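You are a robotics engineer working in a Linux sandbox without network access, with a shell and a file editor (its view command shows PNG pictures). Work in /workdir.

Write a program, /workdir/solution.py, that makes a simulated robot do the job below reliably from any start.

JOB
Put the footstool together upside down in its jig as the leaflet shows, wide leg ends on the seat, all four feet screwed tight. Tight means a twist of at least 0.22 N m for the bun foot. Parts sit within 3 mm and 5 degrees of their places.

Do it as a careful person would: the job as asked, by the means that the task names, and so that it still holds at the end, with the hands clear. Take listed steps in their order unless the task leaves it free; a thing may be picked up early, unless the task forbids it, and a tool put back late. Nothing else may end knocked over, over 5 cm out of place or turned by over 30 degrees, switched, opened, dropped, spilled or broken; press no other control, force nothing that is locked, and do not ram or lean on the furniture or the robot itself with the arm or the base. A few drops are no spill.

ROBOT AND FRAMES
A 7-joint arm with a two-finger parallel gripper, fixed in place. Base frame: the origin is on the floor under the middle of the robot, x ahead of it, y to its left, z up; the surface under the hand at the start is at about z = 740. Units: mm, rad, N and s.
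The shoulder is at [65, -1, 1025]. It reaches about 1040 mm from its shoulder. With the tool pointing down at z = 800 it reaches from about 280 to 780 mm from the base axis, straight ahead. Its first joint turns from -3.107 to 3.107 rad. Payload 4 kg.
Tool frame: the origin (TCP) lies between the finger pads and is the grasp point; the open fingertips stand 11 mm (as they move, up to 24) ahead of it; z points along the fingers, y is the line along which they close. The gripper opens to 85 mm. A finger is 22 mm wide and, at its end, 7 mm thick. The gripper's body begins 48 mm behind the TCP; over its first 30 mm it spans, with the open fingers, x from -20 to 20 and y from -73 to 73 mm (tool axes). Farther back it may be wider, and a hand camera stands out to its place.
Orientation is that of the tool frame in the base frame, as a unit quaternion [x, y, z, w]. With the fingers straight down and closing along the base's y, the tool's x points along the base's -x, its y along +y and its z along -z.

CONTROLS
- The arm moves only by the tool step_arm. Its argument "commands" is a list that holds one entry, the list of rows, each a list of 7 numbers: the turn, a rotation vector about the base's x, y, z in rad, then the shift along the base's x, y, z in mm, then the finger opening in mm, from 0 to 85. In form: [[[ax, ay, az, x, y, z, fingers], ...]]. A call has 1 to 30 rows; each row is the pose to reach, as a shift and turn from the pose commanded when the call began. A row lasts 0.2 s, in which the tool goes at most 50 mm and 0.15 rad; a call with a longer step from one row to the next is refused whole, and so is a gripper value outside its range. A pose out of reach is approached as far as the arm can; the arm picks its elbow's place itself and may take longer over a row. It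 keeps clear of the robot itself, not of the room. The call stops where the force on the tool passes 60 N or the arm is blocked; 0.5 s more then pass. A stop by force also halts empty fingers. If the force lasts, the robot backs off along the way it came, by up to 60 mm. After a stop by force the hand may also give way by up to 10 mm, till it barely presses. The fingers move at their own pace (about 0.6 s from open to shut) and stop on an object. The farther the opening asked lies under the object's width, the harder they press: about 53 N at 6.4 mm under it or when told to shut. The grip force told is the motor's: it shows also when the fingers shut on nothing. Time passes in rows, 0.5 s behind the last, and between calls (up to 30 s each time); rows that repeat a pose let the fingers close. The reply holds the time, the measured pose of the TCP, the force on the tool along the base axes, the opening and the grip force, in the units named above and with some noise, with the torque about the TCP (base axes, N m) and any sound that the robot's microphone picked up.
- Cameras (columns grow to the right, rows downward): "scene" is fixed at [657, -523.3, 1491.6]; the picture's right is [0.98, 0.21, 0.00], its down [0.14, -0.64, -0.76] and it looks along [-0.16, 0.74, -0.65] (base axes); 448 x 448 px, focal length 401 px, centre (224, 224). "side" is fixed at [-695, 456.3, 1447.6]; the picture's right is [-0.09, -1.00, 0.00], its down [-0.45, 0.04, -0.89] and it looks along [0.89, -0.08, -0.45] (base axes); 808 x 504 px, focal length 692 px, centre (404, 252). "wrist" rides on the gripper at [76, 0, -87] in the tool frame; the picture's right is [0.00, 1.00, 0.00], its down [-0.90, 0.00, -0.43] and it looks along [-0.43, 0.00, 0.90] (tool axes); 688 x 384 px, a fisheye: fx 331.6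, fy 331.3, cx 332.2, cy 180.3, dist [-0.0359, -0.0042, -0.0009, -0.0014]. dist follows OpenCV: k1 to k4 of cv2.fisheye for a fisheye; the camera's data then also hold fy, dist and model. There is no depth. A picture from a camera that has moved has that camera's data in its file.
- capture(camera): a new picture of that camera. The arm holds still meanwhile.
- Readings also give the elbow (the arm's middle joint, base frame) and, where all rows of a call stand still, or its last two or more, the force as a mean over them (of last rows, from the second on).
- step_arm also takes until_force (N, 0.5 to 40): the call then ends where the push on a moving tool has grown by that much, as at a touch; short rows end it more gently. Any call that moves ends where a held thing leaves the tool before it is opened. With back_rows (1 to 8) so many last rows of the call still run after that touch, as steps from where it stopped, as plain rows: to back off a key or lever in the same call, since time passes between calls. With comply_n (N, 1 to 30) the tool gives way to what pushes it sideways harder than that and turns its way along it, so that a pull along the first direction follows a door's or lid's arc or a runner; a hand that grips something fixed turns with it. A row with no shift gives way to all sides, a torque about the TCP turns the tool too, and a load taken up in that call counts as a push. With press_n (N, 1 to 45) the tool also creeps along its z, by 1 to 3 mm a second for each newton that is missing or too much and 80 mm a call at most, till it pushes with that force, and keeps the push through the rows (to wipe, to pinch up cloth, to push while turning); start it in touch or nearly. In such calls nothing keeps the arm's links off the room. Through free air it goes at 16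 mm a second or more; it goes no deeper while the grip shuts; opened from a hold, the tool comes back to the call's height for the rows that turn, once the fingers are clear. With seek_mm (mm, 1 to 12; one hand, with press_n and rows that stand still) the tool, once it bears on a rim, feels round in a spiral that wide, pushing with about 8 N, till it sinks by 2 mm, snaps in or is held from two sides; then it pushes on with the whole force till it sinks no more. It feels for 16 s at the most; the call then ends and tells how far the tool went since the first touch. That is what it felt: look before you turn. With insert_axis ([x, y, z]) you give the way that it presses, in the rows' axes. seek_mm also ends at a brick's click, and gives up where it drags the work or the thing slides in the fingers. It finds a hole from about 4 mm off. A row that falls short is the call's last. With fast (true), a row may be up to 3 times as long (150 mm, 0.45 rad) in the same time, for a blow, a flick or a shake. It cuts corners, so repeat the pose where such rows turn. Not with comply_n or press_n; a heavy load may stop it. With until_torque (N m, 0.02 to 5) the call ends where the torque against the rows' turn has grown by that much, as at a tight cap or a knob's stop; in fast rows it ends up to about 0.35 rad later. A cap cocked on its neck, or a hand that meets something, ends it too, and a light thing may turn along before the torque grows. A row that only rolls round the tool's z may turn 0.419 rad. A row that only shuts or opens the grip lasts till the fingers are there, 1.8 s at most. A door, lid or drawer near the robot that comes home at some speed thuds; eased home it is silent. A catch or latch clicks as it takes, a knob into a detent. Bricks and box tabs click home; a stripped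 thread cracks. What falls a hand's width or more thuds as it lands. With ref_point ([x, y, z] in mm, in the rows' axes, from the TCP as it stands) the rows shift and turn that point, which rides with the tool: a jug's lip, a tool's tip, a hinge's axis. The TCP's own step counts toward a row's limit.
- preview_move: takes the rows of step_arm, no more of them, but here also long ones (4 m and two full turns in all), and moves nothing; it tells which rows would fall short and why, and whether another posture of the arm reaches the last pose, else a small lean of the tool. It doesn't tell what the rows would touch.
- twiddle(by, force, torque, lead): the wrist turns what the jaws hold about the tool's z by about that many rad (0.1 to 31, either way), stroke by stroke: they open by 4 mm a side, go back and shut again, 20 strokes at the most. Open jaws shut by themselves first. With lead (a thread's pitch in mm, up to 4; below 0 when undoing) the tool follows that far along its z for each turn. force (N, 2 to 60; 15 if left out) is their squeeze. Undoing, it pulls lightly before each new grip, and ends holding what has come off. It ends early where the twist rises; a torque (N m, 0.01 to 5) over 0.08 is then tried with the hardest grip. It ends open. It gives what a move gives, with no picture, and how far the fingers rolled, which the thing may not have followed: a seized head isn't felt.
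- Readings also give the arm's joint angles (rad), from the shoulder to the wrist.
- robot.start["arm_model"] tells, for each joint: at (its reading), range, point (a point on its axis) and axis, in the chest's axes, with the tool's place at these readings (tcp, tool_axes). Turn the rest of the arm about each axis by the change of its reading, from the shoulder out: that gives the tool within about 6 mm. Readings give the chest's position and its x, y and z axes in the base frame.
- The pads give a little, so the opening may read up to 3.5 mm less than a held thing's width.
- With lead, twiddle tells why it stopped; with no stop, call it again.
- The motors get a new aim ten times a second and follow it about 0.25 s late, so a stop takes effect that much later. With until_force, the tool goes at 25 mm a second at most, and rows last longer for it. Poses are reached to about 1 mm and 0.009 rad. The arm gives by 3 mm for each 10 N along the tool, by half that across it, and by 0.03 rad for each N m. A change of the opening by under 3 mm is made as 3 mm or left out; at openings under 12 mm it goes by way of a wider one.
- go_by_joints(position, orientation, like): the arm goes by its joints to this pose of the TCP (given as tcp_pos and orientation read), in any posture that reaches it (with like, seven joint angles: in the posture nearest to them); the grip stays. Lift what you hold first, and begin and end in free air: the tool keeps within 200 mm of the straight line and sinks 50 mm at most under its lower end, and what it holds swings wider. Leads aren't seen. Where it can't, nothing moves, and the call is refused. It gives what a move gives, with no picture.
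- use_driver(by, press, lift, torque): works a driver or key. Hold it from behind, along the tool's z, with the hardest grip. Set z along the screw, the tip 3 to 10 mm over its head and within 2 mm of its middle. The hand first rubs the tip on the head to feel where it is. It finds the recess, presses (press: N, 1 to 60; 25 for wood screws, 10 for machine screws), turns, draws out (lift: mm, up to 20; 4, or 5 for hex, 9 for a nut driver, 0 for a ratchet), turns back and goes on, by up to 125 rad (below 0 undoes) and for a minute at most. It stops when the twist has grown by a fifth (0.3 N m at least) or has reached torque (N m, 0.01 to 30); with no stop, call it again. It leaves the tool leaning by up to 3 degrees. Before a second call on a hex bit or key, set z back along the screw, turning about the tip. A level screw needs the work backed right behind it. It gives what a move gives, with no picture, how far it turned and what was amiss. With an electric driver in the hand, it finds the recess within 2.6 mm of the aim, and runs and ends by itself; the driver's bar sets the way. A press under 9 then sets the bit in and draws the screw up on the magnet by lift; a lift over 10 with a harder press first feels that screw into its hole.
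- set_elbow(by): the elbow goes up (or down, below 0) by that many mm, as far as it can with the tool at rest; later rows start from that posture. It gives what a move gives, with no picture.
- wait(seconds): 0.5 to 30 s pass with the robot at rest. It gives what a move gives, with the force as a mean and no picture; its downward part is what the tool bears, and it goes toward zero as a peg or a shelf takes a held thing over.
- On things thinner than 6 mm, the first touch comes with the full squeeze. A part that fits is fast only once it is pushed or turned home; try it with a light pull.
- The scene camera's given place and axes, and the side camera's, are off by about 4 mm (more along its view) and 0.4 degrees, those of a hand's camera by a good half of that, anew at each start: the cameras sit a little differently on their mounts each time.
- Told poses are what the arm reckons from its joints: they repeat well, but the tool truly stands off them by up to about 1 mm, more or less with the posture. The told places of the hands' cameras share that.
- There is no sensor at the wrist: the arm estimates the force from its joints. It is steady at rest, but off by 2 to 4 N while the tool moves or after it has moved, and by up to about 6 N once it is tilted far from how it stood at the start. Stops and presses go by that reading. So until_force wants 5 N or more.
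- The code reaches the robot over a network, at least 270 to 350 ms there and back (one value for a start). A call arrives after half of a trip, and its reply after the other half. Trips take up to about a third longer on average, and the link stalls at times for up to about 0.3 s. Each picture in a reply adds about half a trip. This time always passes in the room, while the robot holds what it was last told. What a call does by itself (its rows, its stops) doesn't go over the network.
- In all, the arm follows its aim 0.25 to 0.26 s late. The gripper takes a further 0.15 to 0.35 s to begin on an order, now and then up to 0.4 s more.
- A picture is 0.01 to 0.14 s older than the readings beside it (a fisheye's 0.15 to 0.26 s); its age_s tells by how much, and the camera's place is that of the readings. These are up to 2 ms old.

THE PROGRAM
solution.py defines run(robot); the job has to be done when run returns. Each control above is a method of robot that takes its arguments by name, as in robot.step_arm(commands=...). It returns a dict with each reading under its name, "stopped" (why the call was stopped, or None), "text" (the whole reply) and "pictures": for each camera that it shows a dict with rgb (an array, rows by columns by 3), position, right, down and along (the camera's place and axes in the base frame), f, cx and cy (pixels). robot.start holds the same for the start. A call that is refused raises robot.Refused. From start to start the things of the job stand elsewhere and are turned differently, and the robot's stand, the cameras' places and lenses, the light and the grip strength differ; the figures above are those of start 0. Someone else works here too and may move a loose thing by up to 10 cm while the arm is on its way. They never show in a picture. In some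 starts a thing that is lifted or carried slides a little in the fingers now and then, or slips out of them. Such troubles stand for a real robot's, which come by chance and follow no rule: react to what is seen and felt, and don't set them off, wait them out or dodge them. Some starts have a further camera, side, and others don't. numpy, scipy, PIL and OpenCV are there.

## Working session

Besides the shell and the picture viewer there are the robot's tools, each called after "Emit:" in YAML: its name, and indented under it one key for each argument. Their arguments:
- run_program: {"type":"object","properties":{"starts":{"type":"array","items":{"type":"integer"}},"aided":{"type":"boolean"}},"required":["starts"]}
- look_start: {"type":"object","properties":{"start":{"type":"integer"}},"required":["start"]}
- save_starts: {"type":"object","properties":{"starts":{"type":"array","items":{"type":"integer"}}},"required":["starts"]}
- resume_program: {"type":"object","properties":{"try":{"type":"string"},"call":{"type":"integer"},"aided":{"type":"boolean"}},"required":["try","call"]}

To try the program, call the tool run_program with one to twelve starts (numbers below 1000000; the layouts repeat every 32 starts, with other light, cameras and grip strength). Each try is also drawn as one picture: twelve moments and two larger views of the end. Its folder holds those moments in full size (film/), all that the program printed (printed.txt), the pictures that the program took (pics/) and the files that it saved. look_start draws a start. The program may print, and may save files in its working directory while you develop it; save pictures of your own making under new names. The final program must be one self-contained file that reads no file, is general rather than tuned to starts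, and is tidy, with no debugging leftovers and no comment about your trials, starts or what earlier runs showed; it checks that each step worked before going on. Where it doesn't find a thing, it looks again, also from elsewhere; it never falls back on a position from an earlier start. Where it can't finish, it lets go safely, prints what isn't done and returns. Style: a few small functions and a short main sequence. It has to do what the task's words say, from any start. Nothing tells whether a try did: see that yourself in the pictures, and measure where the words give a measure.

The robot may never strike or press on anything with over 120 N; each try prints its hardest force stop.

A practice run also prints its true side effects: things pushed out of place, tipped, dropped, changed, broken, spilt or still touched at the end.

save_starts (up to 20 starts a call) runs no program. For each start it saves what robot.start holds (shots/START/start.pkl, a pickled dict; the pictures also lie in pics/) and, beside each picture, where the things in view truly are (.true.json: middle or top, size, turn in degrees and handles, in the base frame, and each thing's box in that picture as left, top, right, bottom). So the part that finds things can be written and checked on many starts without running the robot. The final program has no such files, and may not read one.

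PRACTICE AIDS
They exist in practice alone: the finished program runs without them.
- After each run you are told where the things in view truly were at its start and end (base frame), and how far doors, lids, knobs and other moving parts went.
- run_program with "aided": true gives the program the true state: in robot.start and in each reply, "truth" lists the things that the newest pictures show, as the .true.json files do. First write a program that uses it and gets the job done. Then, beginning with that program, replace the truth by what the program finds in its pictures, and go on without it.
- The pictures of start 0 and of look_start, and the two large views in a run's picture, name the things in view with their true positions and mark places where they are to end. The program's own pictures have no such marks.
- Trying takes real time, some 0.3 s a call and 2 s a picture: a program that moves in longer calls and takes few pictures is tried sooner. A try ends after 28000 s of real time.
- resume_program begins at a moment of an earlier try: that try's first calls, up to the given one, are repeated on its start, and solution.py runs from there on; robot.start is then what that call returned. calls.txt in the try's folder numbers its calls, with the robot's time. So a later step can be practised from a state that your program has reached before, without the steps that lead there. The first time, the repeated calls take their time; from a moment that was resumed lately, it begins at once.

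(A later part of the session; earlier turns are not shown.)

```bash
cd /workdir; cat src/b_find.py
```

```text
# ---------------------------------------------------------------- finding things

Part = namedtuple("Part", "shape pose quality notch")
LOOSE = (6, 6, 6, 0.25, 0.25, 0.25)
# Tilts at which parts rest by themselves or against something, each with the number of headings to try.
RESTS = {LEG: [(0, 1), (np.pi, 1), (1.63, 20)], STRETCHER: [(0, 36)],
         FOOT: [(0, 1), (np.pi, 1), (0.35, 6), (0.75, 10), (1.57, 10)]}
LEANS = {LEG: [(0.4, 8), (0.8, 14), (1.2, 18), (2.0, 18), (2.35, 14), (2.75, 8)],
         STRETCHER: [(0.25, 72), (0.55, 60), (0.85, 48)], FOOT: [(2.1, 10), (2.6, 8)]}
ON_EDGE = frame(turn=(np.pi / 2, 0, 0))


def on_edge(pose):
    """Does a stretcher stand on its narrow side?"""
    return abs(pose[2, 1]) > 0.9


def surface(seat, points):
    """Height of the seat, the jig's board or the table under these points."""
    x, y = np.moveaxis(within(seat, points)[..., :2], -1, 0)
    on_seat = np.maximum(abs(x), abs(y)) < 116
    on_board = (abs(x + 30) < 181) & (abs(y) < 441)
    return seat[2, 3] - np.where(on_seat, 0, np.where(on_board, 56, 68))


def rough_seat(view, height):
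    """The seat's pose to a few cm: a green rim round grey cloth, with the board beside it. None if unseen."""
    x, y = np.meshgrid(np.arange(-300, 1300, 4.0), np.arange(-1000, 1000, 4.0))
    pixels = view.project(np.dstack([x, y, 0 * x + height]))
    green, grey = sample(view.tones, pixels)[..., GREEN], sample(view.grey, pixels)
    cells, best = lattice(np.arange(-144, 145, 4), np.arange(-144, 145, 4), [0]), (0.2, None)
    for yaw in np.radians(np.arange(0, 90, 3)):
        beyond = np.maximum(abs(within(frame(turn=yaw * UP), cells)[:, :2]) - 85, 0)
        out = np.linalg.norm(beyond, axis=1).reshape(73, 73)
        rim, inside, cloth = (cv2.filter2D(image, -1, area / area.sum()) for image, area in (
            (green, abs(out - 26) < 5), (green, abs(out - 8) < 7), (grey, out < 15)))
        score = np.maximum(rim - inside, 0) * cloth
        k = score.argmax()
        if score.flat[k] > best[0]:
            best = score.flat[k], frame((x.flat[k], y.flat[k], height), yaw * UP)
    if best[1] is None:
        return None
    board = lattice(span(-200, 140, 10), span(-430, 430, 10), [-56])
    poses = [best[1] @ frame(turn=k * np.pi / 2 * UP) for k in range(4)]
    return max((pose for pose in poses if pose[:2, 0] @ pose[:2, 3] >= 0),
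               key=lambda pose: sample(view.board, view.project(carry(pose, board))[None]).mean())


def attitudes(shape, leaning):
    """The ways a part can rest, as poses over a point of the surface; with leaning, also those after a fall."""
    poses = []
    for tilt, count in RESTS[shape] + LEANS[shape] * leaning:
        pose = frame(turn=(0, tilt, 0))
        pose[2, 3] = -carry(pose, shape.skin[:, :3])[:, 2].min()
        circle = np.pi if shape is STRETCHER and not tilt else 2 * np.pi
        poses += [frame(turn=k * circle / count * UP) @ pose for k in range(count)]
    if leaning and shape is STRETCHER:
        poses += [frame(12.7 * UP, angle * UP) @ ON_EDGE for angle in np.arange(36) * np.pi / 36]
    return poses


def likely_poses(shape, view, seat, spots, leaning):
    """Resting poses over these spots whose outline has wood inside and none outside."""
    wood = view.wood()
    spots = np.column_stack([spots[:, :2], surface(seat, spots)])
    probes = level(np.arange(4) * np.pi / 2)[:, None] * (16 if shape is FOOT else 9)
    found, wooden = [], {}
    for rest in attitudes(shape, leaning):
        height = rest[2, 3]
        if height not in wooden:
            wooden[height] = spots[(sample(wood, view.project(spots + probes + height * UP)) > 0.3).sum(0) >= 2]
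        cells = np.floor(wooden[height][:, :2] / 70) @ (1, 1000)
        for cell in np.unique(cells):
            places = wooden[height][cells == cell]
            points, outward, tones = outline(shape, frame(places.mean(0)) @ rest, view)
            weights = np.cumsum(rarity(outward) * (tones == WOOD))
            chosen = np.searchsorted(weights, np.arange(0.5, 36) / 36 * weights[-1])
            inner, outer = (sample(wood, view.project(places[:, None] + carry(
                rest, points[chosen] + side * outward[chosen])), np.nan) for side in (-3.5, 3.5))
            score = np.nan_to_num(inner - outer, nan=0.15).mean(1)
            found += [(score[k], frame(places[k]) @ rest) for k in np.argsort(-score)[:4] if score[k] > 0.3]
    kept = []
    for score, pose in sorted(found, key=lambda item: -item[0]):
        near = [(best, other) for best, other in kept if np.linalg.norm(other[:3, 3] - pose[:3, 3]) < 25]
        alike = [other for _, other in near if abs(other[2, 2] - pose[2, 2]) < 0.02]
        if all(score > best - 0.25 for best, _ in near) and len(alike) < 2 and all(
                abs(other[:3, :3] - pose[:3, :3]).max() > 0.05 for other in alike):
            kept.append((score, pose))
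    return [pose for _, pose in kept[:40]]


def likeness(shape, pose, view):
    """From 0 to 1: is the outline filled with wood, and is a foot's felt grey?"""
    eye = within(pose, view.eye[:3, 3])
    front = shape.skin[(unit(eye - shape.skin[:, :3]) * shape.skin[:, 3:]).sum(1) > 0.4]
    wood = sample(view.wood(), view.project(carry(pose, front[:, :3] - 1.5 * front[:, 3:]))[None], np.nan)
    score = np.nansum(wood) / max(np.isfinite(wood).sum(), 0.5 * wood.size)
    if shape is FOOT:
        felt = view.project(carry(pose, 6 * level(np.arange(8) * np.pi / 4) + 14 * UP))[None]
        red, green, blue = np.log(np.median(sample(view.rgb, felt)[0], 0) + 8)
        shown = unit(eye - 14 * UP)[2] > 0.25 and sample(view.hidden, felt, 1).mean() < 0.5
        score *= np.clip(1.6 - np.hypot(red - green - 0.03, blue - green + 0.06) / 0.09, 0, 1) if shown else 0.8
    return score


def notch_shown(pose, view):
    """Has a stretcher's upper face a step in brightness near its middle? None if the picture can't tell."""
    x, y = np.meshgrid(span(-20, 20, 1), span(-7, 7, 2))
    pixels = view.project(carry(pose, np.dstack([x, y, 0 * x + 8])))
    if on_edge(pose) or sample(view.hidden, pixels, 1).any() or not close(pose, view.eye, 300):
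        return None
    light = np.log(sample(view.rgb, pixels).mean((0, 2)) + 8)
    return bool(abs(light[4:] - light[:-4]).max() > 0.36)


def squared(shape, pose):
    """The pose with a slight tilt taken out, and for a round part with its y axis level."""
    along, side, axis, place = pose[:3].T
    if shape is STRETCHER:
        along = along * (1, 1, abs(along[2]) > 0.07)
        axis = np.cross(along, side * (UP if on_edge(pose) else (1, 1, abs(side[2]) > 0.35)))
        side = np.cross(axis, along)
    elif abs(axis[2]) > np.cos(0.1):
        axis, side = np.sign(axis[2]) * UP, np.cross(UP, place - SHOULDER)
    else:
        side = np.cross(UP, axis)
    pose = frame(place)
    pose[:3, :3] = unit(np.array([np.cross(side, axis), side, axis])).T
    return pose


def rested(shape, pose, view, seat):
    """The pose, slid along the line of sight till the part rests on a surface, and how likely that is."""
    skin, sight = carry(pose, shape.skin[:, :3]), pose[:3, 3] - view.eye[:3, 3]
    under = surface(seat, skin + 5 * level(np.arange(4) * np.pi / 2)[:, None])
    drop = min((skin[:, 2] - under).min(1), key=abs)
    borne = skin[:, 2].min() < seat[2, 3] - 30 or abs(within(seat, pose[:3, 3])[:2]).max() < 108
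    likely = np.clip(1.7 - abs(drop) / (8 + np.linalg.norm(sight) / 50), 0, 1) * borne
    return frame(-drop * sight / sight[2] * (abs(drop) < 9)) @ pose, likely


def refit(shape, guess, view, seat):
    """The loose part that lies about at this pose."""
    pose, quality, _ = fit(shape, guess, [view], LOOSE)
    resting, likely = rested(shape, squared(shape, pose), view, seat)
    quality *= likely * likeness(shape, pose, view) if quality > 0.3 else 0
    return Part(shape, resting, quality, shape is STRETCHER and notch_shown(pose, view))


def find_parts(view, seat, centre, radius, known, missing=None):
    """All loose parts that a picture shows within a radius of a place.

    Known parts are tried where they were, and the missing kind also where it might lean on something.
    """
    spots = lattice(span(-245, 400, 5), span(-505, 600, 5), [-56])
    spots = carry(seat, spots[(spots[:, 0] < (245 if missing else 200)) | (abs(spots[:, 1] + 10) > 210)])
    spots = spots[(unit(view.eye[:3, 3] - spots)[:, 2] > 0.6) & (across(spots - centre) < radius)]
    parts, taken = [], np.zeros_like(view.hidden)
    fits = [refit(shape, pose, view, seat) for shape in (LEG, STRETCHER, FOOT) if len(spots)
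            for pose in likely_poses(shape, view, seat, spots, shape is missing)]
    fits += [refit(part.shape, part.pose, view, seat) for part in known]
    for part in sorted(fits, key=lambda part: (0.35 - part.quality) * np.ptp(part.shape.skin[:, :3]) ** 0.45):
        area = np.zeros_like(taken)
        pixels = view.project(carry(part.pose, part.shape.bulk)).round().astype(np.int32)
        cv2.fillConvexPoly(area, cv2.convexHull(pixels), 1)
        if part.quality > 0.55 and (area * taken).sum() < 0.4 * area.sum():
            parts.append(part)
            taken = np.maximum(taken, area)
    return parts
```

```bash
cd /workdir; cat src/c_move.py
```

```text
# ---------------------------------------------------------------- the hand and its reach

SHOULDER = np.array([60.0, 0.0, 1025.0])
UPPER_ARM, FOREARM, HAND = 421.0, 314.0, 309.5
DOWNWARD = frame(turn=(np.pi, 0, 0))
CAMERA = frame((75.8, 0, -86.6), (0, -0.4445, 0)) @ frame(turn=np.pi / 2 * UP)


def hand_boxes(opening):
    """Low and high corners of boxes round the fingers, gripper, camera and wrist, in tool axes."""
    half, tip = opening / 2, 24 - 13 * (opening / 85) ** 2.5
    finger = np.array([((-11, half, tip - 14), (11, half + 8, tip)),
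                       ((-11, half, tip - 40), (11, half + 13, tip - 14)),
                       ((-14, half, tip - 60), (14, half + 27, tip - 40)),
                       ((-19, half / 2, -85), (19, 52 + half / 2, tip - 60))])
    body = [((-36, -42, -150), (36, 42, -72)), ((-20, -30, -72), (20, 30, -48)),
            ((40, -22, -125), (100, 22, -72)), ((40, -45, -185), (80, 45, -145)),
            ((-47, -47, -310), (47, 47, -150))]
    return np.sort(np.vstack([finger, finger * (1, -1, 1), body]), axis=1)


def box_round(points):
    return np.array([[points.min(0), points.max(0)]])


def box_points(boxes):
    """Corners and middles of boxes, one array of points for each box."""
    return boxes[:, :1] + lattice(*[(0, 0.5, 1)] * 3) * np.diff(boxes, axis=1)


def gap(tool, boxes, points):
    """Least distance between boxes that ride with the tool and fixed points."""
    local = within(tool, points)
    local = local[((local > boxes.min((0, 1)) - 40) & (local < boxes.max((0, 1)) + 40)).all(1), None]
    outside = np.maximum(np.maximum(boxes[:, 0] - local, local - boxes[:, 1]), 0)
    return np.sqrt((outside ** 2).sum(2).min(initial=1600))


def headroom(tool, boxes, seat):
    """Least height of boxes that ride with the tool over what lies under them."""
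    points = carry(tool, box_points(boxes))
    return (points[..., 2] - surface(seat, points)).min()


def heading(place):
    return np.arctan2(place[..., 1] - SHOULDER[1], place[..., 0] - SHOULDER[0])


def how_far(place):
    return across(place - SHOULDER)


def lean(tool):
    return np.arccos(np.clip(-tool[..., 2, 2], -1, 1))


def roll(tool):
    """How far the hand is turned about the upright from having its camera on the far side."""
    return wrap(np.arctan2(tool[..., 0, 1], -tool[..., 1, 1]) - heading(tool[..., :3, 3]))


def too_far(tool, margin=0):
    """Would the arm, with its elbow up, be overstretched or its wrist bent too much?"""
    wrist = tool[..., :3, 3] - HAND * tool[..., :3, 2] - SHOULDER
    length = np.linalg.norm(wrist, axis=-1)
    slope = np.arcsin(wrist[..., 2] / length) - np.arccos(np.clip(
        (length ** 2 + FOREARM ** 2 - UPPER_ARM ** 2) / (2 * length * FOREARM), -1, 1))
    forearm = unit(unit(wrist * (1, 1, 0)) + np.tan(np.maximum(slope, -1.5))[..., None] * UP)
    bend = np.arccos((forearm * tool[..., :3, 2]).sum(-1))
    return (length > UPPER_ARM + FOREARM - 6 - margin) | (bend > 2.02 - margin / 100)


def reaches(tool, margin=4):
    wrist = tool[..., :3, 3] - HAND * tool[..., :3, 2]
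    cramped = (how_far(wrist) < 225 + margin) | (np.linalg.norm(wrist - SHOULDER, axis=-1) < 265 + margin)
    return ~too_far(tool, margin) & ~cramped & (abs(roll(tool)) < 2.7)


def to_polar(tool):
    """Radius, heading and height of the tool, its roll, and its lean about the outward and the left axis."""
    angle = heading(tool[:3, 3])
    local = frame(turn=-angle * UP) @ tool
    swing = unit(np.cross(-UP, local[:3, 2])) * lean(tool)
    ahead = within(frame(turn=swing), local[:3, 0])
    return np.array([how_far(tool[:3, 3]), angle, tool[2, 3], np.arctan2(ahead[1], ahead[0]), *swing[:2]])


def from_polar(distance, angle, height, spin=0, sideways=0, inward=0):
    place = SHOULDER * (1, 1, 0) + distance * level(angle) + height * UP
    return frame(place, angle * UP) @ frame(turn=(sideways, inward, 0)) @ frame(turn=spin * UP) @ DOWNWARD


def drawn_in(tool):
    """The pose, moved towards the robot till the arm reaches it."""
    step = frame(-2 * level(heading(tool[:3, 3])))
    while too_far(tool) and how_far(tool[:3, 3]) > 300:
        tool = step @ tool
    return tool


def straight(start, end, step):
    count = int(max(np.divide(apart(start, end), (step, 0.14)))) + 1
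    return [between(start, end, k / count) for k in range(1, count + 1)]


def arc(start, end, step=47.0):
    """Poses on a way that swings round the robot, a row's length apart."""
    first, last = to_polar(start), to_polar(end)
    count = 1
    while True:
        way = [drawn_in(from_polar(*(first + (last - first) * k / count))) for k in range(1, count + 1)]
        longest = max(max(np.divide(apart(a, b), (step, 0.14))) for a, b in zip([start] + way, way))
        if longest <= 1 or count > 150:
            return way
        count = max(count + 1, int(count * longest))


def viewpoint(target, distance, spin=0.0):
    """A pose from which the camera looks down on a place."""
    sight = CAMERA[:3, 3] + distance * np.array([-np.sin(0.3), 0, np.cos(0.3)])
    for outward in np.arange(0.15, 1.2, 0.05):
        tool = from_polar(0, heading(target), 0, spin, 0, -outward)
        tool[:3, 3] = target - tool[:3, :3] @ sight
        if not too_far(tool, 8):
            break
    return frame(max(0, 240 + HAND * np.sin(outward) - how_far(tool[:3, 3])) * level(heading(target))) @ tool


# ---------------------------------------------------------------- moving

Held = namedtuple("Held", "shape grip width")


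class Upset(Exception):
    """A move went wrong: the hand met something, fell short or lost its part."""


class Arm:
    """Moves the hand; aim is the pose last commanded, and pose the one last read."""

    def __init__(self, robot):
        self.robot, self.opening, self.held, self.bias = robot, 85.0, None, np.zeros(3)
        self.note(robot.start)

    def note(self, reply, aim=None):
        self.reply, self.width, self.stopped = reply, reply["gripper_width"], reply["stopped"] or ""
        self.pose = frame(reply["tcp_pos"] + self.bias, Rotation.from_quat(reply["orientation"]).as_rotvec())
        self.aim = self.pose if aim is None or self.stopped else aim
        if self.held and (self.width < self.held.width - 8 or "left the tool" in self.stopped):
            self.held = None
            raise Upset("the part slipped out")

    def still_at(self, tool):
        """Compares the last reading with a picture's pose, and learns the small offset between the two."""
        drift, self.pose = (tool - self.pose)[:3, 3], tool
        still = np.linalg.norm(drift) < 1.6
        self.bias = self.bias + 0.2 * drift * still
        return still

    def send(self, way, **options):
        rows = [[*turn_between(self.aim, pose), *(pose - self.aim)[:3, 3], self.opening] for pose in way]
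        self.note(self.robot.step_arm(commands=[np.array(rows).tolist()], **options), way[-1])
        if self.stopped and not options:
            raise Upset(self.stopped)

    def settle(self):
        """Lets the arm swing out, and makes up for what it then lacks."""
        goal = self.aim
        for _ in range(5):
            if close(goal, self.pose, 1.8, 0.04) or not close(goal, self.pose, 30, 0.14):
                break
            before = self.pose
            self.send([goal])
            if close(before, self.pose, 0.8):
                self.aim = self.pose
        arrived = close(goal, self.pose, 6, 0.1)
        self.aim = between(self.aim, self.pose, 0.3 if arrived else 1)
        if not arrived:
            raise Upset("the arm fell short")

    def follow(self, way):
        for first in range(0, len(way), 30):
            self.send(way[first:first + 30])
            self.settle()

    def line(self, goal):
        self.follow(straight(self.aim, goal, 47))

    def feel(self, goal):
        """Goes gently to a pose, or till something is in the way; returns how far it stayed short."""
        short = np.inf
        for _ in range(6):
            self.send(straight(self.aim, goal, 5)[:30], until_force=7)
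            before, short = short, apart(self.pose, goal)[0]
            if not self.stopped or short > before - 1.5 or short < 1:
                break
        return short

    def seek(self):
        """Feels round for the hole, pressing down lightly."""
        self.send([self.aim] * 2, press_n=8, seek_mm=4, insert_axis=[0, 0, -1])
        self.aim = self.pose

    def fingers(self, opening):
        self.opening = opening
        self.send([self.aim])

    def let_go(self):
        held, self.held = self.held, None
        self.fingers(held.width + 20 if held else 60)

    def spin(self, wrist, place, openings, **options):
        """Rolls the wrist to an angle, with one opening on the way and one at the end; returns the roll asked."""
        angle, shift = self.reply["joint angles"][6] - wrist, place - self.aim[:3, 3]
        rows = [[*(share * angle * self.aim[:3, 2]), *(share * shift), openings[0]]
                for share in span(0, 1, 0.4 / max(abs(angle), 0.4))]
        self.opening = openings[1]
        rows.append(rows[-1][:6] + [self.opening])
        reply = self.robot.step_arm(commands=[np.array(rows).tolist()], **options)
        self.note(reply, frame(shift) @ self.aim @ frame(turn=angle * UP))
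        self.aim = between(self.aim, self.pose, 0.3 if close(self.aim, self.pose, 4, 0.1) else 1)
        return angle
```

```bash
cd /workdir; cat src/d_bench.py
```

```text
# ---------------------------------------------------------------- the bench as the robot knows it

class Bench:
    """The arm, the seat, the parts placed on it and the loose ones last seen."""

    def __init__(self, robot):
        self.robot, self.arm = robot, Arm(robot)
        self.seat, self.mount, self.white = None, np.eye(4), 1.0
        self.placed, self.loose, self.parked, self.leaflet = [], [], [], np.zeros((0, 3))

    def look(self, hide_placed=True):
        """A wrist picture, with the fingers and the assembled parts left out."""
        for _ in range(3):
            view = View(self.robot.capture(camera="wrist")["pictures"]["wrist"], self.mount, self.white)
            view.tool = view.told @ np.linalg.inv(CAMERA)
            if self.arm.still_at(view.tool):
                break
        for points in box_points(hand_boxes(self.arm.width)[:10]):
            view.hide(carry(view.tool, points))
        for shape, goal in self.placed if hide_placed else []:
            view.hide(carry(self.seat @ goal, shape.bulk))
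        if len(self.leaflet):
            self.carve(view)
        return view

    def carve(self, view):
        """Frees the room kept for the leaflet wherever the picture sees through it to the table."""
        through = np.float32(view.table | (cv2.blur(view.tones[..., WOOD], (5, 5)) > 0.95)) * (1 - view.hidden)
        self.leaflet = self.leaflet[sample(through, view.project(self.leaflet)[None])[0] < 0.9]

    def look_round(self, centre, reach, missing=None):
        """Looks for loose parts near a place and brings the list of them up to date."""
        view = self.look()
        near = [part for part in self.loose if across(part.pose[:3, 3] - centre) < reach]
        found = find_parts(view, self.seat, centre, reach, near, missing)
        for k, old in product(range(len(found)), near):
            if found[k].notch is None and old.shape is STRETCHER and close(old.pose, found[k].pose, 15):
                found[k] = found[k]._replace(notch=old.notch)

        def outdated(part):
            place = part.pose[:3, 3]
            hidden = sample(view.hidden, view.project([[place]]), 1).any()
            in_sight = unit(view.eye[:3, 3] - place)[2] > 0.7 and not hidden
            return (in_sight and any(part is other for other in near)
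                    or any(close(part.pose, other.pose, 30) for other in found))
        self.loose = found + [part for part in self.loose if not outdated(part)]
        return found

    def forget(self, part):
        self.loose = [other for other in self.loose if not close(other.pose, part.pose, 20)]

    def obstacles(self):
        return np.vstack([carry(self.seat, JIG), self.leaflet,
                          *[carry(self.seat @ goal, shape.bulk) for shape, goal in self.placed],
                          *[carry(part.pose, part.shape.bulk) for part in self.loose]])

    def boxes(self):
        """The hand's boxes, and one round the part in it."""
        boxes, held = hand_boxes(self.arm.width), self.arm.held
        return np.vstack([boxes, box_round(within(held.grip, held.shape.bulk))]) if held else boxes

    def travel(self, goal):
        """Goes up, across and down again, just high enough to clear everything."""
        start, boxes, obstacles = self.arm.aim, self.boxes(), self.obstacles()
        lowest, room = self.seat[2, 3] + (-50 if close(start, goal, 40) else 70), 22 if self.arm.held else 18
        for height in np.arange(min(start[2, 3], goal[2, 3]), 1150, 20):
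            up, down = (drawn_in(raised(pose, max(height - pose[2, 3], 0))) for pose in (start, goal))
            if all(carry(pose, box_points(boxes))[..., 2].min() > lowest and gap(pose, boxes, obstacles) > room
                   for pose in [up, down] + arc(up, down, 20)):
                break
        else:
            up, down = (drawn_in(raised(pose, max(1150 - pose[2, 3], 0))) for pose in (start, goal))
        way = []
        for first, last in ((start, up), (up, down), (down, goal)):
            if not close(first, last, 0.5, 0.002):
                way += way[-1:] + arc(first, last)
        self.arm.follow(way)

    def check_grip(self, view):
        """Measures how the held part sits in the fingers; False if the picture doesn't show it."""
        held = self.arm.held
        slack = (3, 0.2, 4, 0.03, 0.15, 0.01 * (held.shape is STRETCHER), 0.7, 0, 0)
        best = (None, 0)
        for slide, swing in ((0, 0), (7, 0), (0, 0.15), (0, -0.15), (0, 0.35), (0, -0.35),
                             (15, 0), (15, 0.5), (15, -0.5)):
            guess = view.tool @ frame(slide * UP, (0, swing, 0)) @ np.linalg.inv(held.grip)
            best = max(best, fit(held.shape, guess, [view], slack)[:2], key=lambda result: result[1])
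            if best[1] > 0.6:
                break
        if best[1] > 0.35:
            self.arm.held = held._replace(grip=np.linalg.inv(best[0]) @ view.tool)
            view.hide(carry(best[0], held.shape.bulk))
        return best[1] > 0.35

    def check_seat(self, view):
        """Follows the seat, which has some play in its jig."""
        seat, quality, _ = fit(SEAT, self.seat, [view], (2, 2, 0, 0, 0, 0.015))
        if quality > 0.5:
            self.seat = seat


def seat_guesses(bench):
    """Rough poses of the seat: from the first pictures, then from new ones with the arm elsewhere."""
    pictures = list(bench.robot.start["pictures"].values())
    for angle in (0.0, 0.9, -0.9, 1.6, -1.6, None):
        for picture in pictures:
            guess = rough_seat(View(picture), SEAT_HEIGHT)
            if guess is not None:
                yield guess
        if angle is not None:
            go_high(bench.arm, from_polar(480, angle, 1130, inward=-0.3))
            pictures = [bench.robot.capture(camera=name)["pictures"][name] for name in ("scene", "wrist")]


def go_high(arm, goal):
    """Moves well above the table into a posture with the elbow up."""
    arm.line(drawn_in(raised(arm.aim, max(0, 1100 - arm.aim[2, 3]))))
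    try:
        arm.note(arm.robot.go_by_joints(
            position=goal[:3, 3].tolist(), orientation=Rotation.from_matrix(goal[:3, :3]).as_quat().tolist(),
            like=[float(heading(goal[:3, 3])), 0.3, 0, 1.3, 0, 1.5, 0]))
    except arm.robot.Refused:
        arm.follow(arc(arm.aim, goal))


def find_seat(bench):
    """Finds the seat, then measures it together with the camera's mount and colour cast."""
    slack = (15, 15, 0, 0, 0, 0.1, 3, 3, 4, 0.005, 0.005, 0.005)
    for guess in seat_guesses(bench):
        distance, angle = how_far(guess[:3, 3]), heading(guess[:3, 3])
        go_high(bench.arm, from_polar(min(distance, 530), angle, 1110))
        views = [bench.look()]
        seat, quality, _ = fit(SEAT, guess, views, slack, (24, 16, 10, 6, 3, 1))
        if quality > 0.5:
            break
    else:
        return False
    bench.seat = seat
    for high, spin in ((1, -2.1), (0, -2.1), (0, 0), (0, 2.1), (1, 2.1)):
        bench.travel(from_polar(min(distance, 530 if high else 630), angle, 1110 if high else 1000, spin))
        views.append(bench.look())
    bench.seat, quality, bench.mount = fit(SEAT, seat, views, slack)
    cloth = carry(bench.seat, lattice(span(-60, 60, 10), span(-60, 60, 10), [0]))
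    colours = np.vstack([sample(view.rgb, view.project(cloth)[None])[0] for view in views]) + 1
    bench.white = np.median(colours / colours.mean(1, keepdims=True), 0)
    leaflet = lattice((178, 200, 222, 244), span(-250, 310, 18), span(-60, 200, 18))
    bench.leaflet = carry(bench.seat, leaflet + np.outer(leaflet[:, 2] + 68, (0.35, 0, 0)))
    for view in views:
        bench.carve(view)
    return quality > 0.5


# ---------------------------------------------------------------- choosing how to hold a part

# Where the pads meet a part (its x and z), how far that is ahead of the TCP, the width there, and a cost.
HOLDS = {LEG: [(0, 45, 4, 29.6, 0), (0, 45, 13, 29.6, 0.05), (0, 45, 17, 29.6, 0.15),
               (0, -6, 12, 39.4, 0.8), (0, -46, 10, 37, 0.5)],
         FOOT: [(0, 1, 11, 41.6, 0), (0, 3, 13, 41.6, 0.05), (0, 4, 15, 41.6, 0.15), (0, -2, 14, 41.4, 0.3)],
         STRETCHER: [(x, z, depth, 26, abs(z) / 20 + abs(x - 45) / 300) for x in range(-105, 106, 30)
                     for z, depth in ((0, 17.5), (2.5, 20), (4, 22), (-4, 22))]}
EDGE_HOLDS = [(x, 7.5, 21, 16, abs(abs(x) - 60) / 200) for x in (-90, -60, -35, 35, 60, 90)]
# The tilts at which a part may be set down.
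TILTS = {LEG: (0, 1.63, np.pi), FOOT: (0, 0.2, 0.4, 1.57, np.pi), STRETCHER: (0, 1.05, 1.35, np.pi)}
Grasp = namedtuple("Grasp", "tool opening held")


def spins(shape):
    """The turns about its z that leave a part looking the same."""
    count = 2 if shape is STRETCHER else 24
    return np.array([frame(turn=2 * np.pi * k / count * UP) for k in range(count)])


def cheapest(costs, count):
    """Indices of the lowest finite costs, in rising order."""
    order = np.argsort(costs, axis=None)[:min(np.isfinite(costs).sum(), count)]
    return zip(*np.unravel_index(order, costs.shape))


def pitch_of(grip):
    """How far the fingers point from along the part's axis towards the camera's side."""
    return np.arctan2(grip[0, 2], -grip[2, 2])


def way_up(tool):
    """The steepest direction in which the pads slide along what is between them."""
    return unit(UP - tool[:3, 1] * tool[2, 1])


def backed_off(tool, distance):
    return drawn_in(frame(distance * way_up(tool)) @ tool)


def rise_for(shape, goal):
    """How far over its goal a part is when it just meets the tips of the rods."""
    return ROD_TIP - goal[2, 3] - shape.skin[:, 2].min()


def held_well(held):
    """Is the part held from above, with a hole in the camera's sight?"""
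    x, _, z = held.grip[:3, 3]
    return (-0.35 < pitch_of(held.grip) < 0.65 and z > 0
            and (held.shape is not STRETCHER or 25 < x < 70 and not on_edge(held.grip)))


def plan_placing(bench, held, goal, obstacles, margin=1):
    """The goal, turned about its axis so that the hand can bring the part there; None if it can't."""
    if not held_well(held):
        return None
    goals = goal @ spins(held.shape)
    tools = bench.seat @ goals @ held.grip
    fits = reaches(tools, margin) & reaches(raised(tools, rise_for(held.shape, goal) + 14), margin)
    for k in np.argsort(abs(roll(tools))):
        if fits[k] and gap(tools[k], hand_boxes(held.width + 20), obstacles) > 3:
            return goals[k]
    return None


def plan_grasp(bench, part, goal, notch):
    """The handiest grasp of a loose part that is clear of everything; None if there is none."""
    if part.notch is None and not on_edge(part.pose):
        return None
    pose = part.pose @ frame(turn=(np.pi * (part.notch != notch), 0, 0))
    holds, side = (EDGE_HOLDS, ON_EDGE) if on_edge(pose) else (HOLDS[part.shape], np.eye(4))
    options = [(Held(part.shape, side @ frame((x, 0, z), (0, -pitch, 0)) @ DOWNWARD @ frame(-depth * UP), width),
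                cost + (pitch - 0.04) ** 2)
               for x, z, depth, width, cost in holds for pitch in np.arange(-20, 22) * 0.15]
    tools = pose @ spins(part.shape) @ np.array([held.grip for held, _ in options])[:, None]
    costs = (np.array([cost for _, cost in options])[:, None] + lean(tools) ** 2 + 2 * tools[..., 2, 1] ** 2
             + 0.04 * roll(tools) ** 2 + 0.05 * wrap(roll(tools) - roll(bench.arm.aim)) ** 2)
    costs[~(reaches(tools) & reaches(raised(tools, 30), 0)) | (lean(tools) > 1.05)] = np.inf
    obstacles, placing, best = bench.obstacles(), {}, (np.inf, None)
    for k, turn in cheapest(costs, 1200):
        if costs[k, turn] >= best[0]:
            break
        held, tool = options[k][0], tools[k, turn]
        if k not in placing:
            end = plan_placing(bench, held, goal, obstacles, 10)
            placing[k] = 1 if end is None else 0.06 * roll(bench.seat @ end @ held.grip) ** 2
        for spare, cost in ((24, 0), (13, 0.3)):
            cost += costs[k, turn] + placing[k]
            if cost < best[0]:
                room = room_for(tool, held.width, held.width + spare, bench.seat, obstacles)
                cost += 0.08 * max(8 - room, 0) if room > 3 else np.inf
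                best = min(best, (cost, Grasp(tool, held.width + spare, held)), key=lambda item: item[0])
    return best[1]


def room_for(tool, width, opening, seat, obstacles):
    """The least gap that the open hand has on its way down to a pose; zero if it can't shut there."""
    boxes = hand_boxes(opening)
    room = 40 * (min(headroom(tool, boxes, seat), headroom(tool, hand_boxes(width), seat)) > 1.2)
    for height in (0, 15, 35, 60, 90):
        if room > 3:
            room = min(room, gap(frame(height * way_up(tool)) @ tool, boxes, obstacles))
    return room


def tipped(shape, tilt, bank=0):
    """A part's pose over the middle of its place on a surface, when it is tipped over its end and its side."""
    skin = shape.skin[:, :3]
    pose = frame((np.sign(tilt) * skin[:, 0].max() * (1 - abs(np.cos(tilt))), 0, 0), (0, tilt, 0))
    pose = pose @ frame(turn=(bank, 0, 0))
    return raised(pose, -carry(pose, skin)[:, 2].min())


def plan_parking(bench, avoid):
    """A tool pose that sets the held part down on a free patch of the board, and the pose it comes to rest in.

    The part is set as nearly upright as the hand can. One that has to lie is put farther out with its
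    top towards the robot, where the hand can lean to it, and not twice on the same patch. A stretcher
    that is held on edge is banked till it falls flat.
    """
    held, obstacles = bench.arm.held, np.vstack([bench.obstacles(), *avoid])
    room = 40 if held.shape is STRETCHER else 120
    spots = lattice(span(-30 - room, -30 + room, 40), np.outer(span(185, 385, 40), (1, -1)), [-56])
    patches = np.array([bench.seat @ frame(spot) @ spin for spot, spin in product(spots, spins(FOOT))])[:, None]
    tilts, bank = np.outer(TILTS[held.shape], (1, -1)).ravel()[1:], 0.85 * np.round(held.grip[2, 1])
    poses, lying = patches @ np.array([tipped(held.shape, tilt, bank) for tilt in tilts]), abs(tilts) > 1.5
    rests = np.where(lying[:, None, None], poses, patches @ tipped(held.shape, 0))
    tools, places = poses @ held.grip, poses[..., :3, 3]
    outward = (poses[..., :3, 2] * level(heading(places))).sum(-1)
    costs = (lean(tools) ** 2 + 0.04 * roll(tools) ** 2 + ((how_far(places) - 500 - 130 * lying) / 200) ** 2
             + np.linalg.norm(places - bench.arm.pose[:3, 3], axis=-1) / 800 + 3 * abs(tilts) + outward * lying)
    costs += lying * sum(across(places - place) < 70 for place in bench.parked)
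    costs[~reaches(tools) | (lean(tools) > 1.2)] = np.inf
    hand, body = hand_boxes(held.width + 20), box_round(held.shape.bulk)
    for k in cheapest(costs, 4000):
        if gap(rests[k], body, obstacles) > 22 and headroom(tools[k], hand, bench.seat) > 0 and all(
                gap(raised(tools[k], height), hand, obstacles) > 22 for height in (0, 40, 90)):
            return tools[k], rests[k]
    return None, None


# ---------------------------------------------------------------- fetching parts

# Places to look at for loose parts, in the seat's frame.
LOOKOUTS = [(0, 300), (-10, -230), (-20, -380), (-140, -300), (130, -390), (-130, 280), (170, 300),
            (0, 0), (0, 480), (-150, 0), (150, 0), (280, -380), (280, 420)]


def search(bench, shape, notch, near, thorough):
    """Yields loose parts of a kind: those seen before, then those seen from one lookout after another.

    A thorough search also finds parts that have fallen and lean on something.
    """
    def ranked(parts):
        return sorted((part for part in parts if part.shape is shape), key=lambda part: (
            part.notch == (not notch), surface(bench.seat, part.pose[:3, 3]) < SEAT_HEIGHT - 1,
            (part.pose[2, 2] < 0.95) - part.quality + how_far(part.pose[:3, 3]) / 1000))

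    yield from ranked(part for part in bench.loose if part.quality > 0.7)
    lookouts = sorted(LOOKOUTS, key=lambda place: np.linalg.norm(np.subtract(place, near)))
    for place, spin in [*product(lookouts, [0]), *product(lookouts[:9], [1.4])]:
        target = carry(bench.seat, (*place, -56))
        bench.travel(viewpoint(target, 400, spin))
        yield from ranked(bench.look_round(target, 330, shape if thorough else None))


def pick(bench, part, goal, notch, sides):
    """Takes a loose part, looking at it again on the way down; False if it isn't there or can't be taken."""
    grasp = plan_grasp(bench, part, goal, notch)
    for attempt in range(5):
        place = part.pose[:3, 3]
        bench.travel(backed_off(grasp.tool, 100) if grasp else viewpoint(place, 240, 0.6 * attempt))
        found = [other for other in bench.look_round(place, 150)
                 if other.shape is part.shape and other.notch in sides]
        if not found:
            return False
        part = min(found, key=lambda other: apart(other.pose, part.pose)[0] + 100 * (other.notch != notch))
        grasp, before = plan_grasp(bench, part, goal, notch), grasp
        if grasp is None and part.notch is not None:
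            return False
        if grasp and before and close(before.tool, grasp.tool, 15, 0.3) and close_in(bench, part, grasp):
            return True
    return False


def fetch(bench, shape, goal, near, notch):
    """Takes a part of a kind; a stretcher that lies the wrong way up only if there is no other."""
    turns = bench.arm.reply["joint angles"]
    if turns[1] < -0.2 or abs(turns[4]) > 1.5 or turns[5] < -1.2:
        withdraw(bench)
    return any(pick(bench, part, goal, notch, sides)
               for thorough, sides in ((False, (notch, None)), (True, (notch, None, not notch)))
               for part in search(bench, shape, notch, near, thorough) if part.notch in sides)


def close_in(bench, part, grasp):
    """Goes down round a part while it stays where it was, and grips it; False leaves the hand open."""
    arm, tool = bench.arm, grasp.tool
    arm.opening = grasp.opening
    tips = carry(tool, box_points(hand_boxes(grasp.opening)))[..., 2].min()
    above = carry(part.pose, part.shape.bulk)[:, 2].max() - tips + 12
    arm.line(backed_off(tool, min(above, 100)))
    slack = (3, 3, 1, 0.03, 0.03, 0.03 * (part.shape is STRETCHER))
    for down in (False, True):
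        seen, quality, _ = fit(part.shape, part.pose, [bench.look()], slack)
        goal = frame((seen - part.pose)[:3, 3] * (1, 1, 0)) @ tool
        if quality < 0.35 or not close(seen, part.pose, 6) or not down and arm.feel(goal) > 3:
            arm.line(backed_off(arm.aim, 30))
            return False
    arm.fingers(0)
    if abs(arm.width - grasp.held.width) > 4:
        arm.fingers(grasp.opening)
        return False
    arm.held = grasp.held
    bench.forget(part)
    bench.check_grip(bench.look())
    return True


def park(bench):
    """Sets the held part down on a free patch of the board."""
    arm, shape, avoid = bench.arm, bench.arm.held.shape, []
    for _ in range(4):
        tool, rest = plan_parking(bench, avoid)
        if tool is None:
            return
        bench.travel(drawn_in(raised(tool, 35)))
        arm.feel(raised(tool, -5))
        if arm.pose[2, 3] < tool[2, 3] + 7:
            arm.let_go()
            bench.parked.append(rest[:3, 3])
            bench.loose.append(Part(shape, squared(shape, rest), 1, None if shape is STRETCHER else False))
            return
        avoid.append(carry(rest, shape.bulk))


def withdraw(bench):
    """Takes the hand up out of the way, and the arm into its usual posture."""
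    place = bench.arm.pose[:3, 3]
    high = from_polar(np.clip(how_far(place), 350, 530), heading(place), 1110)
    with suppress(Upset):
        bench.travel(high)
    with suppress(Upset):
        go_high(bench.arm, high)


def recover(bench):
    """Withdraws the hand, open unless it still holds its part; all loose parts are then in doubt."""
    arm = bench.arm
    bench.loose = [part._replace(quality=0) for part in bench.loose]
    with suppress(Upset):
        if arm.held is None:
            arm.fingers(min(arm.width + 20, 85))
    withdraw(bench)
    with suppress(Upset):
        if arm.held is None:
            arm.fingers(70)


# ---------------------------------------------------------------- assembling

PITCH, THREAD = 1.25, 5.0


def onto_rods(bench, goal):
    """Brings the held part over its rods and lowers it till they are in its holes."""
    arm, shape = bench.arm, bench.arm.held.shape
    rise = rise_for(shape, goal)
    holes = lattice([-110.3, 110.3] if shape is STRETCHER else [0], [0], [shape.skin[:, 2].min()])
    ways = level(np.array([0, 2, 4, 1, 3, 5]) * np.pi / 3)

    def over(height, offset=0 * UP):
        return frame(offset + (rise + height) * UP) @ bench.seat @ goal @ arm.held.grip

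    bench.travel(over(24))
    for offset in (0 * UP, 0 * UP, *1.6 * ways, *3 * ways):
        for _ in range(4):
            view = bench.look()
            if not bench.check_grip(view) or not held_well(arm.held) or too_far(over(10), -3):
                return False
            bench.check_seat(view)
            if close(arm.pose, over(12), 5, 0.04):
                break
            arm.line(over(12))
        arm.line(over(4.5, offset))
        arm.aim = between(arm.aim, arm.pose, 0.6)
        if arm.feel(over(-11, offset)) > 6 and shape is FOOT:
            arm.seek()
        bench.check_grip(bench.look())
        sunk = within(bench.seat, carry(arm.pose @ np.linalg.inv(arm.held.grip), holes))
        if (sunk[:, 2] < ROD_TIP - 4.5).all() and (abs(abs(sunk[:, :2]) - ROD) < 5).all():
            return True
        arm.line(drawn_in(raised(arm.aim, 4 + max(ROD_TIP + 8 - sunk[:, 2].min(), 0))))
    return False


def slide_home(bench, goal):
    """Lowers the part along its rods, wiggling it where it catches, and lets go; lifts it off if it sticks."""
    arm = bench.arm
    top, height = arm.aim, (bench.seat @ goal @ arm.held.grip)[2, 3]
    for radius in (0, 2, 3, 3, 4):
        if radius:
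            pressed = raised(top, arm.pose[2, 3] - 2 - top[2, 3])
            arm.send([frame(radius * min(1, (k + 1) / 3, (15 - k) / 3) * level(k * np.pi / 5)) @ pressed
                      for k in range(16)])
        if arm.pose[2, 3] > height + 4.5:
            arm.feel(raised(arm.aim, height - 1.5 - arm.aim[2, 3]))
        if arm.pose[2, 3] < height + 4.5:
            arm.let_go()
            return True
    arm.line(raised(top, 20))
    return False


def put_on(bench, goal):
    """Puts the held part at its goal, or sets it down for a new grip; True in the first case."""
    turned_goal = plan_placing(bench, bench.arm.held, goal, bench.obstacles())
    if turned_goal is not None and onto_rods(bench, turned_goal) and slide_home(bench, turned_goal):
        return True
    park(bench)
    if turned_goal is not None:
        raise Upset("the part didn't go onto its rod")
    return False


def seen_at(bench, shape, goal):
    """Looks from above whether a part sits at its goal."""
    pose, here = bench.seat @ goal, bench.arm.aim
    lifted = raised(here, pose[2, 3] + shape.skin[:, 2].max() + 65 - here[2, 3])
    above = across((here - pose)[:3, 3]) < 60
    for tool in (drawn_in(lifted) if above else viewpoint(pose[:3, 3], 240), viewpoint(pose[:3, 3], 260, 1.2)):
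        with suppress(Upset):
            bench.travel(tool)
        view = bench.look(hide_placed=False)
        bench.check_seat(view)
        slack = (2, 2, 3, 0.02, 0.02, 0.01 * (shape is STRETCHER))
        seen, quality, _ = fit(shape, bench.seat @ goal, [view], slack)
        if quality > 0.4 and close(seen, bench.seat @ goal, 3, 0.08):
            return True
    return False


def install(bench, shape, goal, near, notch=False):
    """Fetches a part and puts it at its goal, given in the seat's frame; False if that fails."""
    for _ in range(14):
        try:
            if not (bench.arm.held or fetch(bench, shape, goal, near, notch)):
                return False
            there = put_on(bench, goal)
        except Upset:
            recover(bench)
            there, near = not bench.arm.held and seen_at(bench, shape, goal), (0, 0)
        if there:
            bench.placed.append((shape, goal))
            return True
    return False


def screw(bench, goal):
    """Runs a foot down its thread with a light grip, then tightens it with the hardest; True when it is tight."""
    arm, centre, rolled = bench.arm, (bench.seat @ goal)[:3, 3], 0
    for outward in np.arange(0, 0.5, 0.01):
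        tool = from_polar(0, heading(centre), 0, 0, 0, -outward)
        tool[:3, 3] = centre - 14 * tool[:3, 2]
        if not too_far(tool):
            break

    def place(turn):
        return tool[:3, 3] - min(turn * PITCH / 2 / np.pi, THREAD) * UP

    arm.opening = 60
    bench.travel(tool)
    for _ in range(7):
        arm.spin(2.9, place(rolled), (52, 39.5))
        rolled += arm.spin(-2.9, place(rolled + 5), (39.5, 39.5), until_torque=0.5)
        if rolled * PITCH / 2 / np.pi > THREAD - 0.2:
            break
    for torque in (0.45, 0.45, 0.4, 0.35, 0.3):
        arm.note(bench.robot.twiddle(by=4, force=25, torque=torque, lead=PITCH))
        tight = "rose to the torque" in arm.stopped
        if tight:
            break
    arm.spin(0, arm.aim[:3, 3], (60, 60))
    return tight and seen_at(bench, FOOT, raised(goal, -THREAD))


def fasten(bench, goal):
    for _ in range(3):
        try:
            if screw(bench, goal):
                return True
        except Upset:
            recover(bench)
    return False


def assemble(bench):
    """Does the leaflet's steps in their order; returns the step that failed, or None."""
    if not find_seat(bench):
        return "finding the seat"
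    rods = lattice((ROD, -ROD), (-ROD, ROD))
    for rod in rods:
        if not install(bench, LEG, frame((*rod, 55)), (0, 300)):
            return "setting the legs on their rods"
    for notch_up, angle in ((True, -np.pi / 4), (False, np.pi / 4)):
        if not install(bench, STRETCHER, frame(118 * UP, angle * UP), (-10, -230), notch_up):
            return "laying the stretchers on the legs"
    for rod in rods:
        if not (install(bench, FOOT, frame((*rod, 145)), (-20, -380)) and fasten(bench, frame((*rod, 145)))):
            return "screwing on the feet"
    return None


def run(robot):
    bench = Bench(robot)
    try:
        failed = assemble(bench)
    except (Upset, robot.Refused) as trouble:
        failed = f"the step under way ({trouble})"
    if bench.seat is not None:
        with suppress(Upset, robot.Refused):
            if bench.arm.held:
                park(bench)
            recover(bench)
    if failed:
        print(f"Not done: {failed}, and what follows it.")
    else:
        print("The footstool is assembled and its feet are tight.")
```

```bash
cd /workdir; cat tmp/ed.py; echo ------; cat src/z_debug.py; echo ------; cat tmp/t2.py; echo ------; cat tmp/t5.py; echo -----; cat tmp/d.sh; ls runs | tail -40
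```

```text
def sub(f,a,b):
    s=open(f).read(); assert s.count(a)==1,(f,a,s.count(a)); open(f,'w').write(s.replace(a,b))
def cut(f,a,b,new):
    s=open(f).read(); assert s.count(a)==1,(f,a,s.count(a)); i=s.index(a); j=s.index(b,i+1) if b else len(s); open(f,'w').write(s[:i]+new+s[j:])
A,B,C,D='src/a_base.py','src/b_find.py','src/c_move.py','src/d_bench.py'
------


# ---- debug tail
import pickle, time, traceback
np.set_printoptions(precision=2, suppress=True, linewidth=200)
_dbg = open('dbg.txt', 'w')
_R = None
LIMIT = 2600
def _say(*a):
    _dbg.write(f'[{_R.n} t{_R.t:.0f}] ' + ' '.join(map(str, a)) + '\n'); _dbg.flush()
class _Over(BaseException): pass
class _Log:
    def __init__(s, robot):
        s.r = robot; s.start = robot.start; s.Refused = robot.Refused; s.n = 0; s.t = 0; s.f = open('log.pkl', 'wb')
        pickle.dump(('start', {}, s.start), s.f)
    def __getattr__(s, name):
        def call(**kw):
            if s.t > LIMIT: raise _Over()
            try: o = getattr(s.r, name)(**kw)
            except s.Refused as e:
                _say('REFUSED', name, e); pickle.dump(('refused', kw, {'text': str(e)}), s.f); s.n += 1; raise
            s.n += 1; s.t = o.get('time_s', s.t)
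            pickle.dump((name, kw, o), s.f); s.f.flush()
            if o.get('stopped'): _say('   stop:', o['stopped'][:70], o.get('tcp_pos'), o.get('ft_force'))
            for k in o:
                if 'heard' in k or 'reach' in k: _say('   NOTE', k, o[k])
            return o
        return call
def _brief(x):
    if isinstance(x, Shape): return x.name
    if isinstance(x, Part): return f'{x.shape.name}{x.pose[:3,3].round()} up{x.pose[2,2]:.2f} q{x.quality:.2f}' + (' N' if x.notch else '')
    if isinstance(x, Grasp): return f'lean {lean(x.tool):.2f} roll {roll(x.tool):.2f} pitch {pitch_of(x.held.grip):.2f} z {x.held.grip[2,3]:.0f} open {x.opening:.0f}'
    if isinstance(x, list): return '; '.join(map(_brief, x))
    if isinstance(x, np.ndarray): return str(x[:3, 3]) if x.shape == (4, 4) else str(x)
    return str(x) if x is None or isinstance(x, (bool, np.bool_, float)) else ''
def _trace(name):
    f = globals()[name]
    def g(*a, **k):
        t = time.process_time()
        try: r = f(*a, **k)
        except Upset as e: _say(name, 'UPSET', e); raise
        _say(name, _brief(a[1]) if len(a) > 1 else '', '->', _brief(r), f'({time.process_time()-t:.1f}s)')
        return r
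    globals()[name] = g
for _n in ('find_seat', 'find_parts', 'pick', 'plan_grasp', 'close_in', 'park', 'onto_rods', 'slide_home', 'seen_at', 'screw', 'recover', 'withdraw', 'install'): _trace(_n)
_fit = fit
def fit(shape, guess, views, slack, *a):
    r = _fit(shape, guess, views, slack, *a)
    if slack is not LOOSE:
        d = np.linalg.inv(guess) @ r[0]
        _say('      fit', shape.name, r[0][:3, 3].round(1), 'moved', d[:3, 3].round(1), Rotation.from_matrix(d[:3, :3]).as_rotvec().round(2), f'q{r[1]:.2f}', r[2][:3, 3].round(1) if len(slack) > 6 else '')
    return r
_run = run
def run(robot):
    global _R
    _R = _Log(robot)
    try: _run(_R)
    except _Over: print('time limit of the debug build')
    except Exception: _say(traceback.format_exc()); raise
    _say('end')
------
exec(open('tmp/dlib.py').read())
R=Run('020_start136')
class Rb: start=R.L[0][2]
b=Bench(Rb()); b.seat=R.seat; b.placed=R.placed(200)
up=Part(LEG,frame(carry(R.seat,[-79,376,-1])),0,False)
P=frame([270,555,771],(heading(np.array([270,555,771]))+np.pi)*UP)@frame(turn=(0,1.63,0))
goal=frame((78,78,55))
for k in range(6):
    part=Part(LEG,squared(LEG,P),1,False); b.loose=[up,part]
    g=plan_grasp(b,part,goal,False)
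    print(k,P[:3,3],'hold z',g.held.grip[2,3].round(),'pitch',pitch_of(g.held.grip).round(2),'lean',lean(g.tool).round(2))
    b.loose=[up]; b.arm.held=g.held; b.arm.pose=b.arm.aim=g.tool
    if plan_placing(b,g.held,goal,b.obstacles()) is not None: print('placed'); break
    t,P=plan_parking(b,[]); b.parked.append(P[:3,3]); print('   parked',P[:3,3],P[2,2].round(2))
------
exec(open('tmp/pics.py').read().split("if __name__")[0])
r='022_start189'; C=caps(r); c,yaw=trueseat(189%32); g=frame([*c,808],yaw*UP)
def view(n,w,mount=np.eye(4),white=1.):
    v=View(pic(C[n]),mount,white); v.tool=v.told@np.linalg.inv(CAMERA)
    for p in box_points(hand_boxes(w)[:10]): v.hide(carry(v.tool,p))
    return v
V=[view(n,85) for n in list(C)[:6]]
seat,q,mount=fit(SEAT,g,V,(15,15,0,0,0,.1,3,3,4,.005,.005,.005)); print(seat[:3,3],q,mount[:3,3])
px=np.vstack([sample(v.rgb,v.project(carry(seat,lattice(span(-60,60,10),span(-60,60,10),[0])))[None])[0] for v in V])+1
white=np.median(px/px.mean(1,keepdims=True),0)
RODS=lattice((ROD,-ROD),(-ROD,ROD))
G=[(LEG,frame((*r,55))) for r in RODS]+[(STRETCHER,frame(118*UP,a*UP)) for a in (-np.pi/4,np.pi/4)]
v=view(158,41,mount,white); p=lean(v.tool)
class Rb: start={'gripper_width':41,'stopped':None,'tcp_pos':[0,0,0],'orientation':[0,0,0,1]}
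b=Bench(Rb()); b.seat=seat; b.arm.held=Held(FOOT,frame((0,0,1),(0,-.15,0))@DOWNWARD@frame(-11*UP),41.6)
ims=[]
for n in [k for k in C if 158<=k<=280]:
    v=view(n,41,mount,white)
    for sh,gg in G: v.hide(carry(seat@gg,sh.bulk))
    h=v.hidden.copy(); b.check_grip(v); g=b.arm.held.grip; P=v.tool@np.linalg.inv(g); v.hidden=h
    print(n,'in tool',np.linalg.inv(g)[:3,3],'pitch',pitch_of(g).round(2),'bottom',within(seat,carry(P,-14*UP)),'q',round(fit(FOOT,P,[v],(.01,)*3+(.0001,)*3)[1],2))
    if n in (158,160,162,164,169,172): ims.append(draw(v,[(FOOT,P)],3)[330:990,660:1320][::1])
sheet(ims,3)
-----
#!/bin/bash
grep -v -E "fit |plan_grasp.*lean|find_parts|close_in.*True|the force on the tool changed|torque grew|rose to the torque|pick.*True|slide_home.*True|onto_rods.*True|seen_at.*True" runs/$1/dbg.txt | cut -c1-${2:-150}
017_start80
017_start82
017_start87
017_start89
017_start91
018_start101
018_start104
018_start105
018_start107
018_start113
018_start115
018_start117
018_start118
018_start122
018_start124
018_start65
018_start99
019_start101
020_start129
020_start133
020_start136
020_start139
020_start143
020_start145
021_start139
022_start162
022_start164
022_start166
022_start170
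022_start173
022_start175
022_start180
022_start183
022_start184
022_start189
022_start190
022_start191
023_start170
023_start175
023_start189
```

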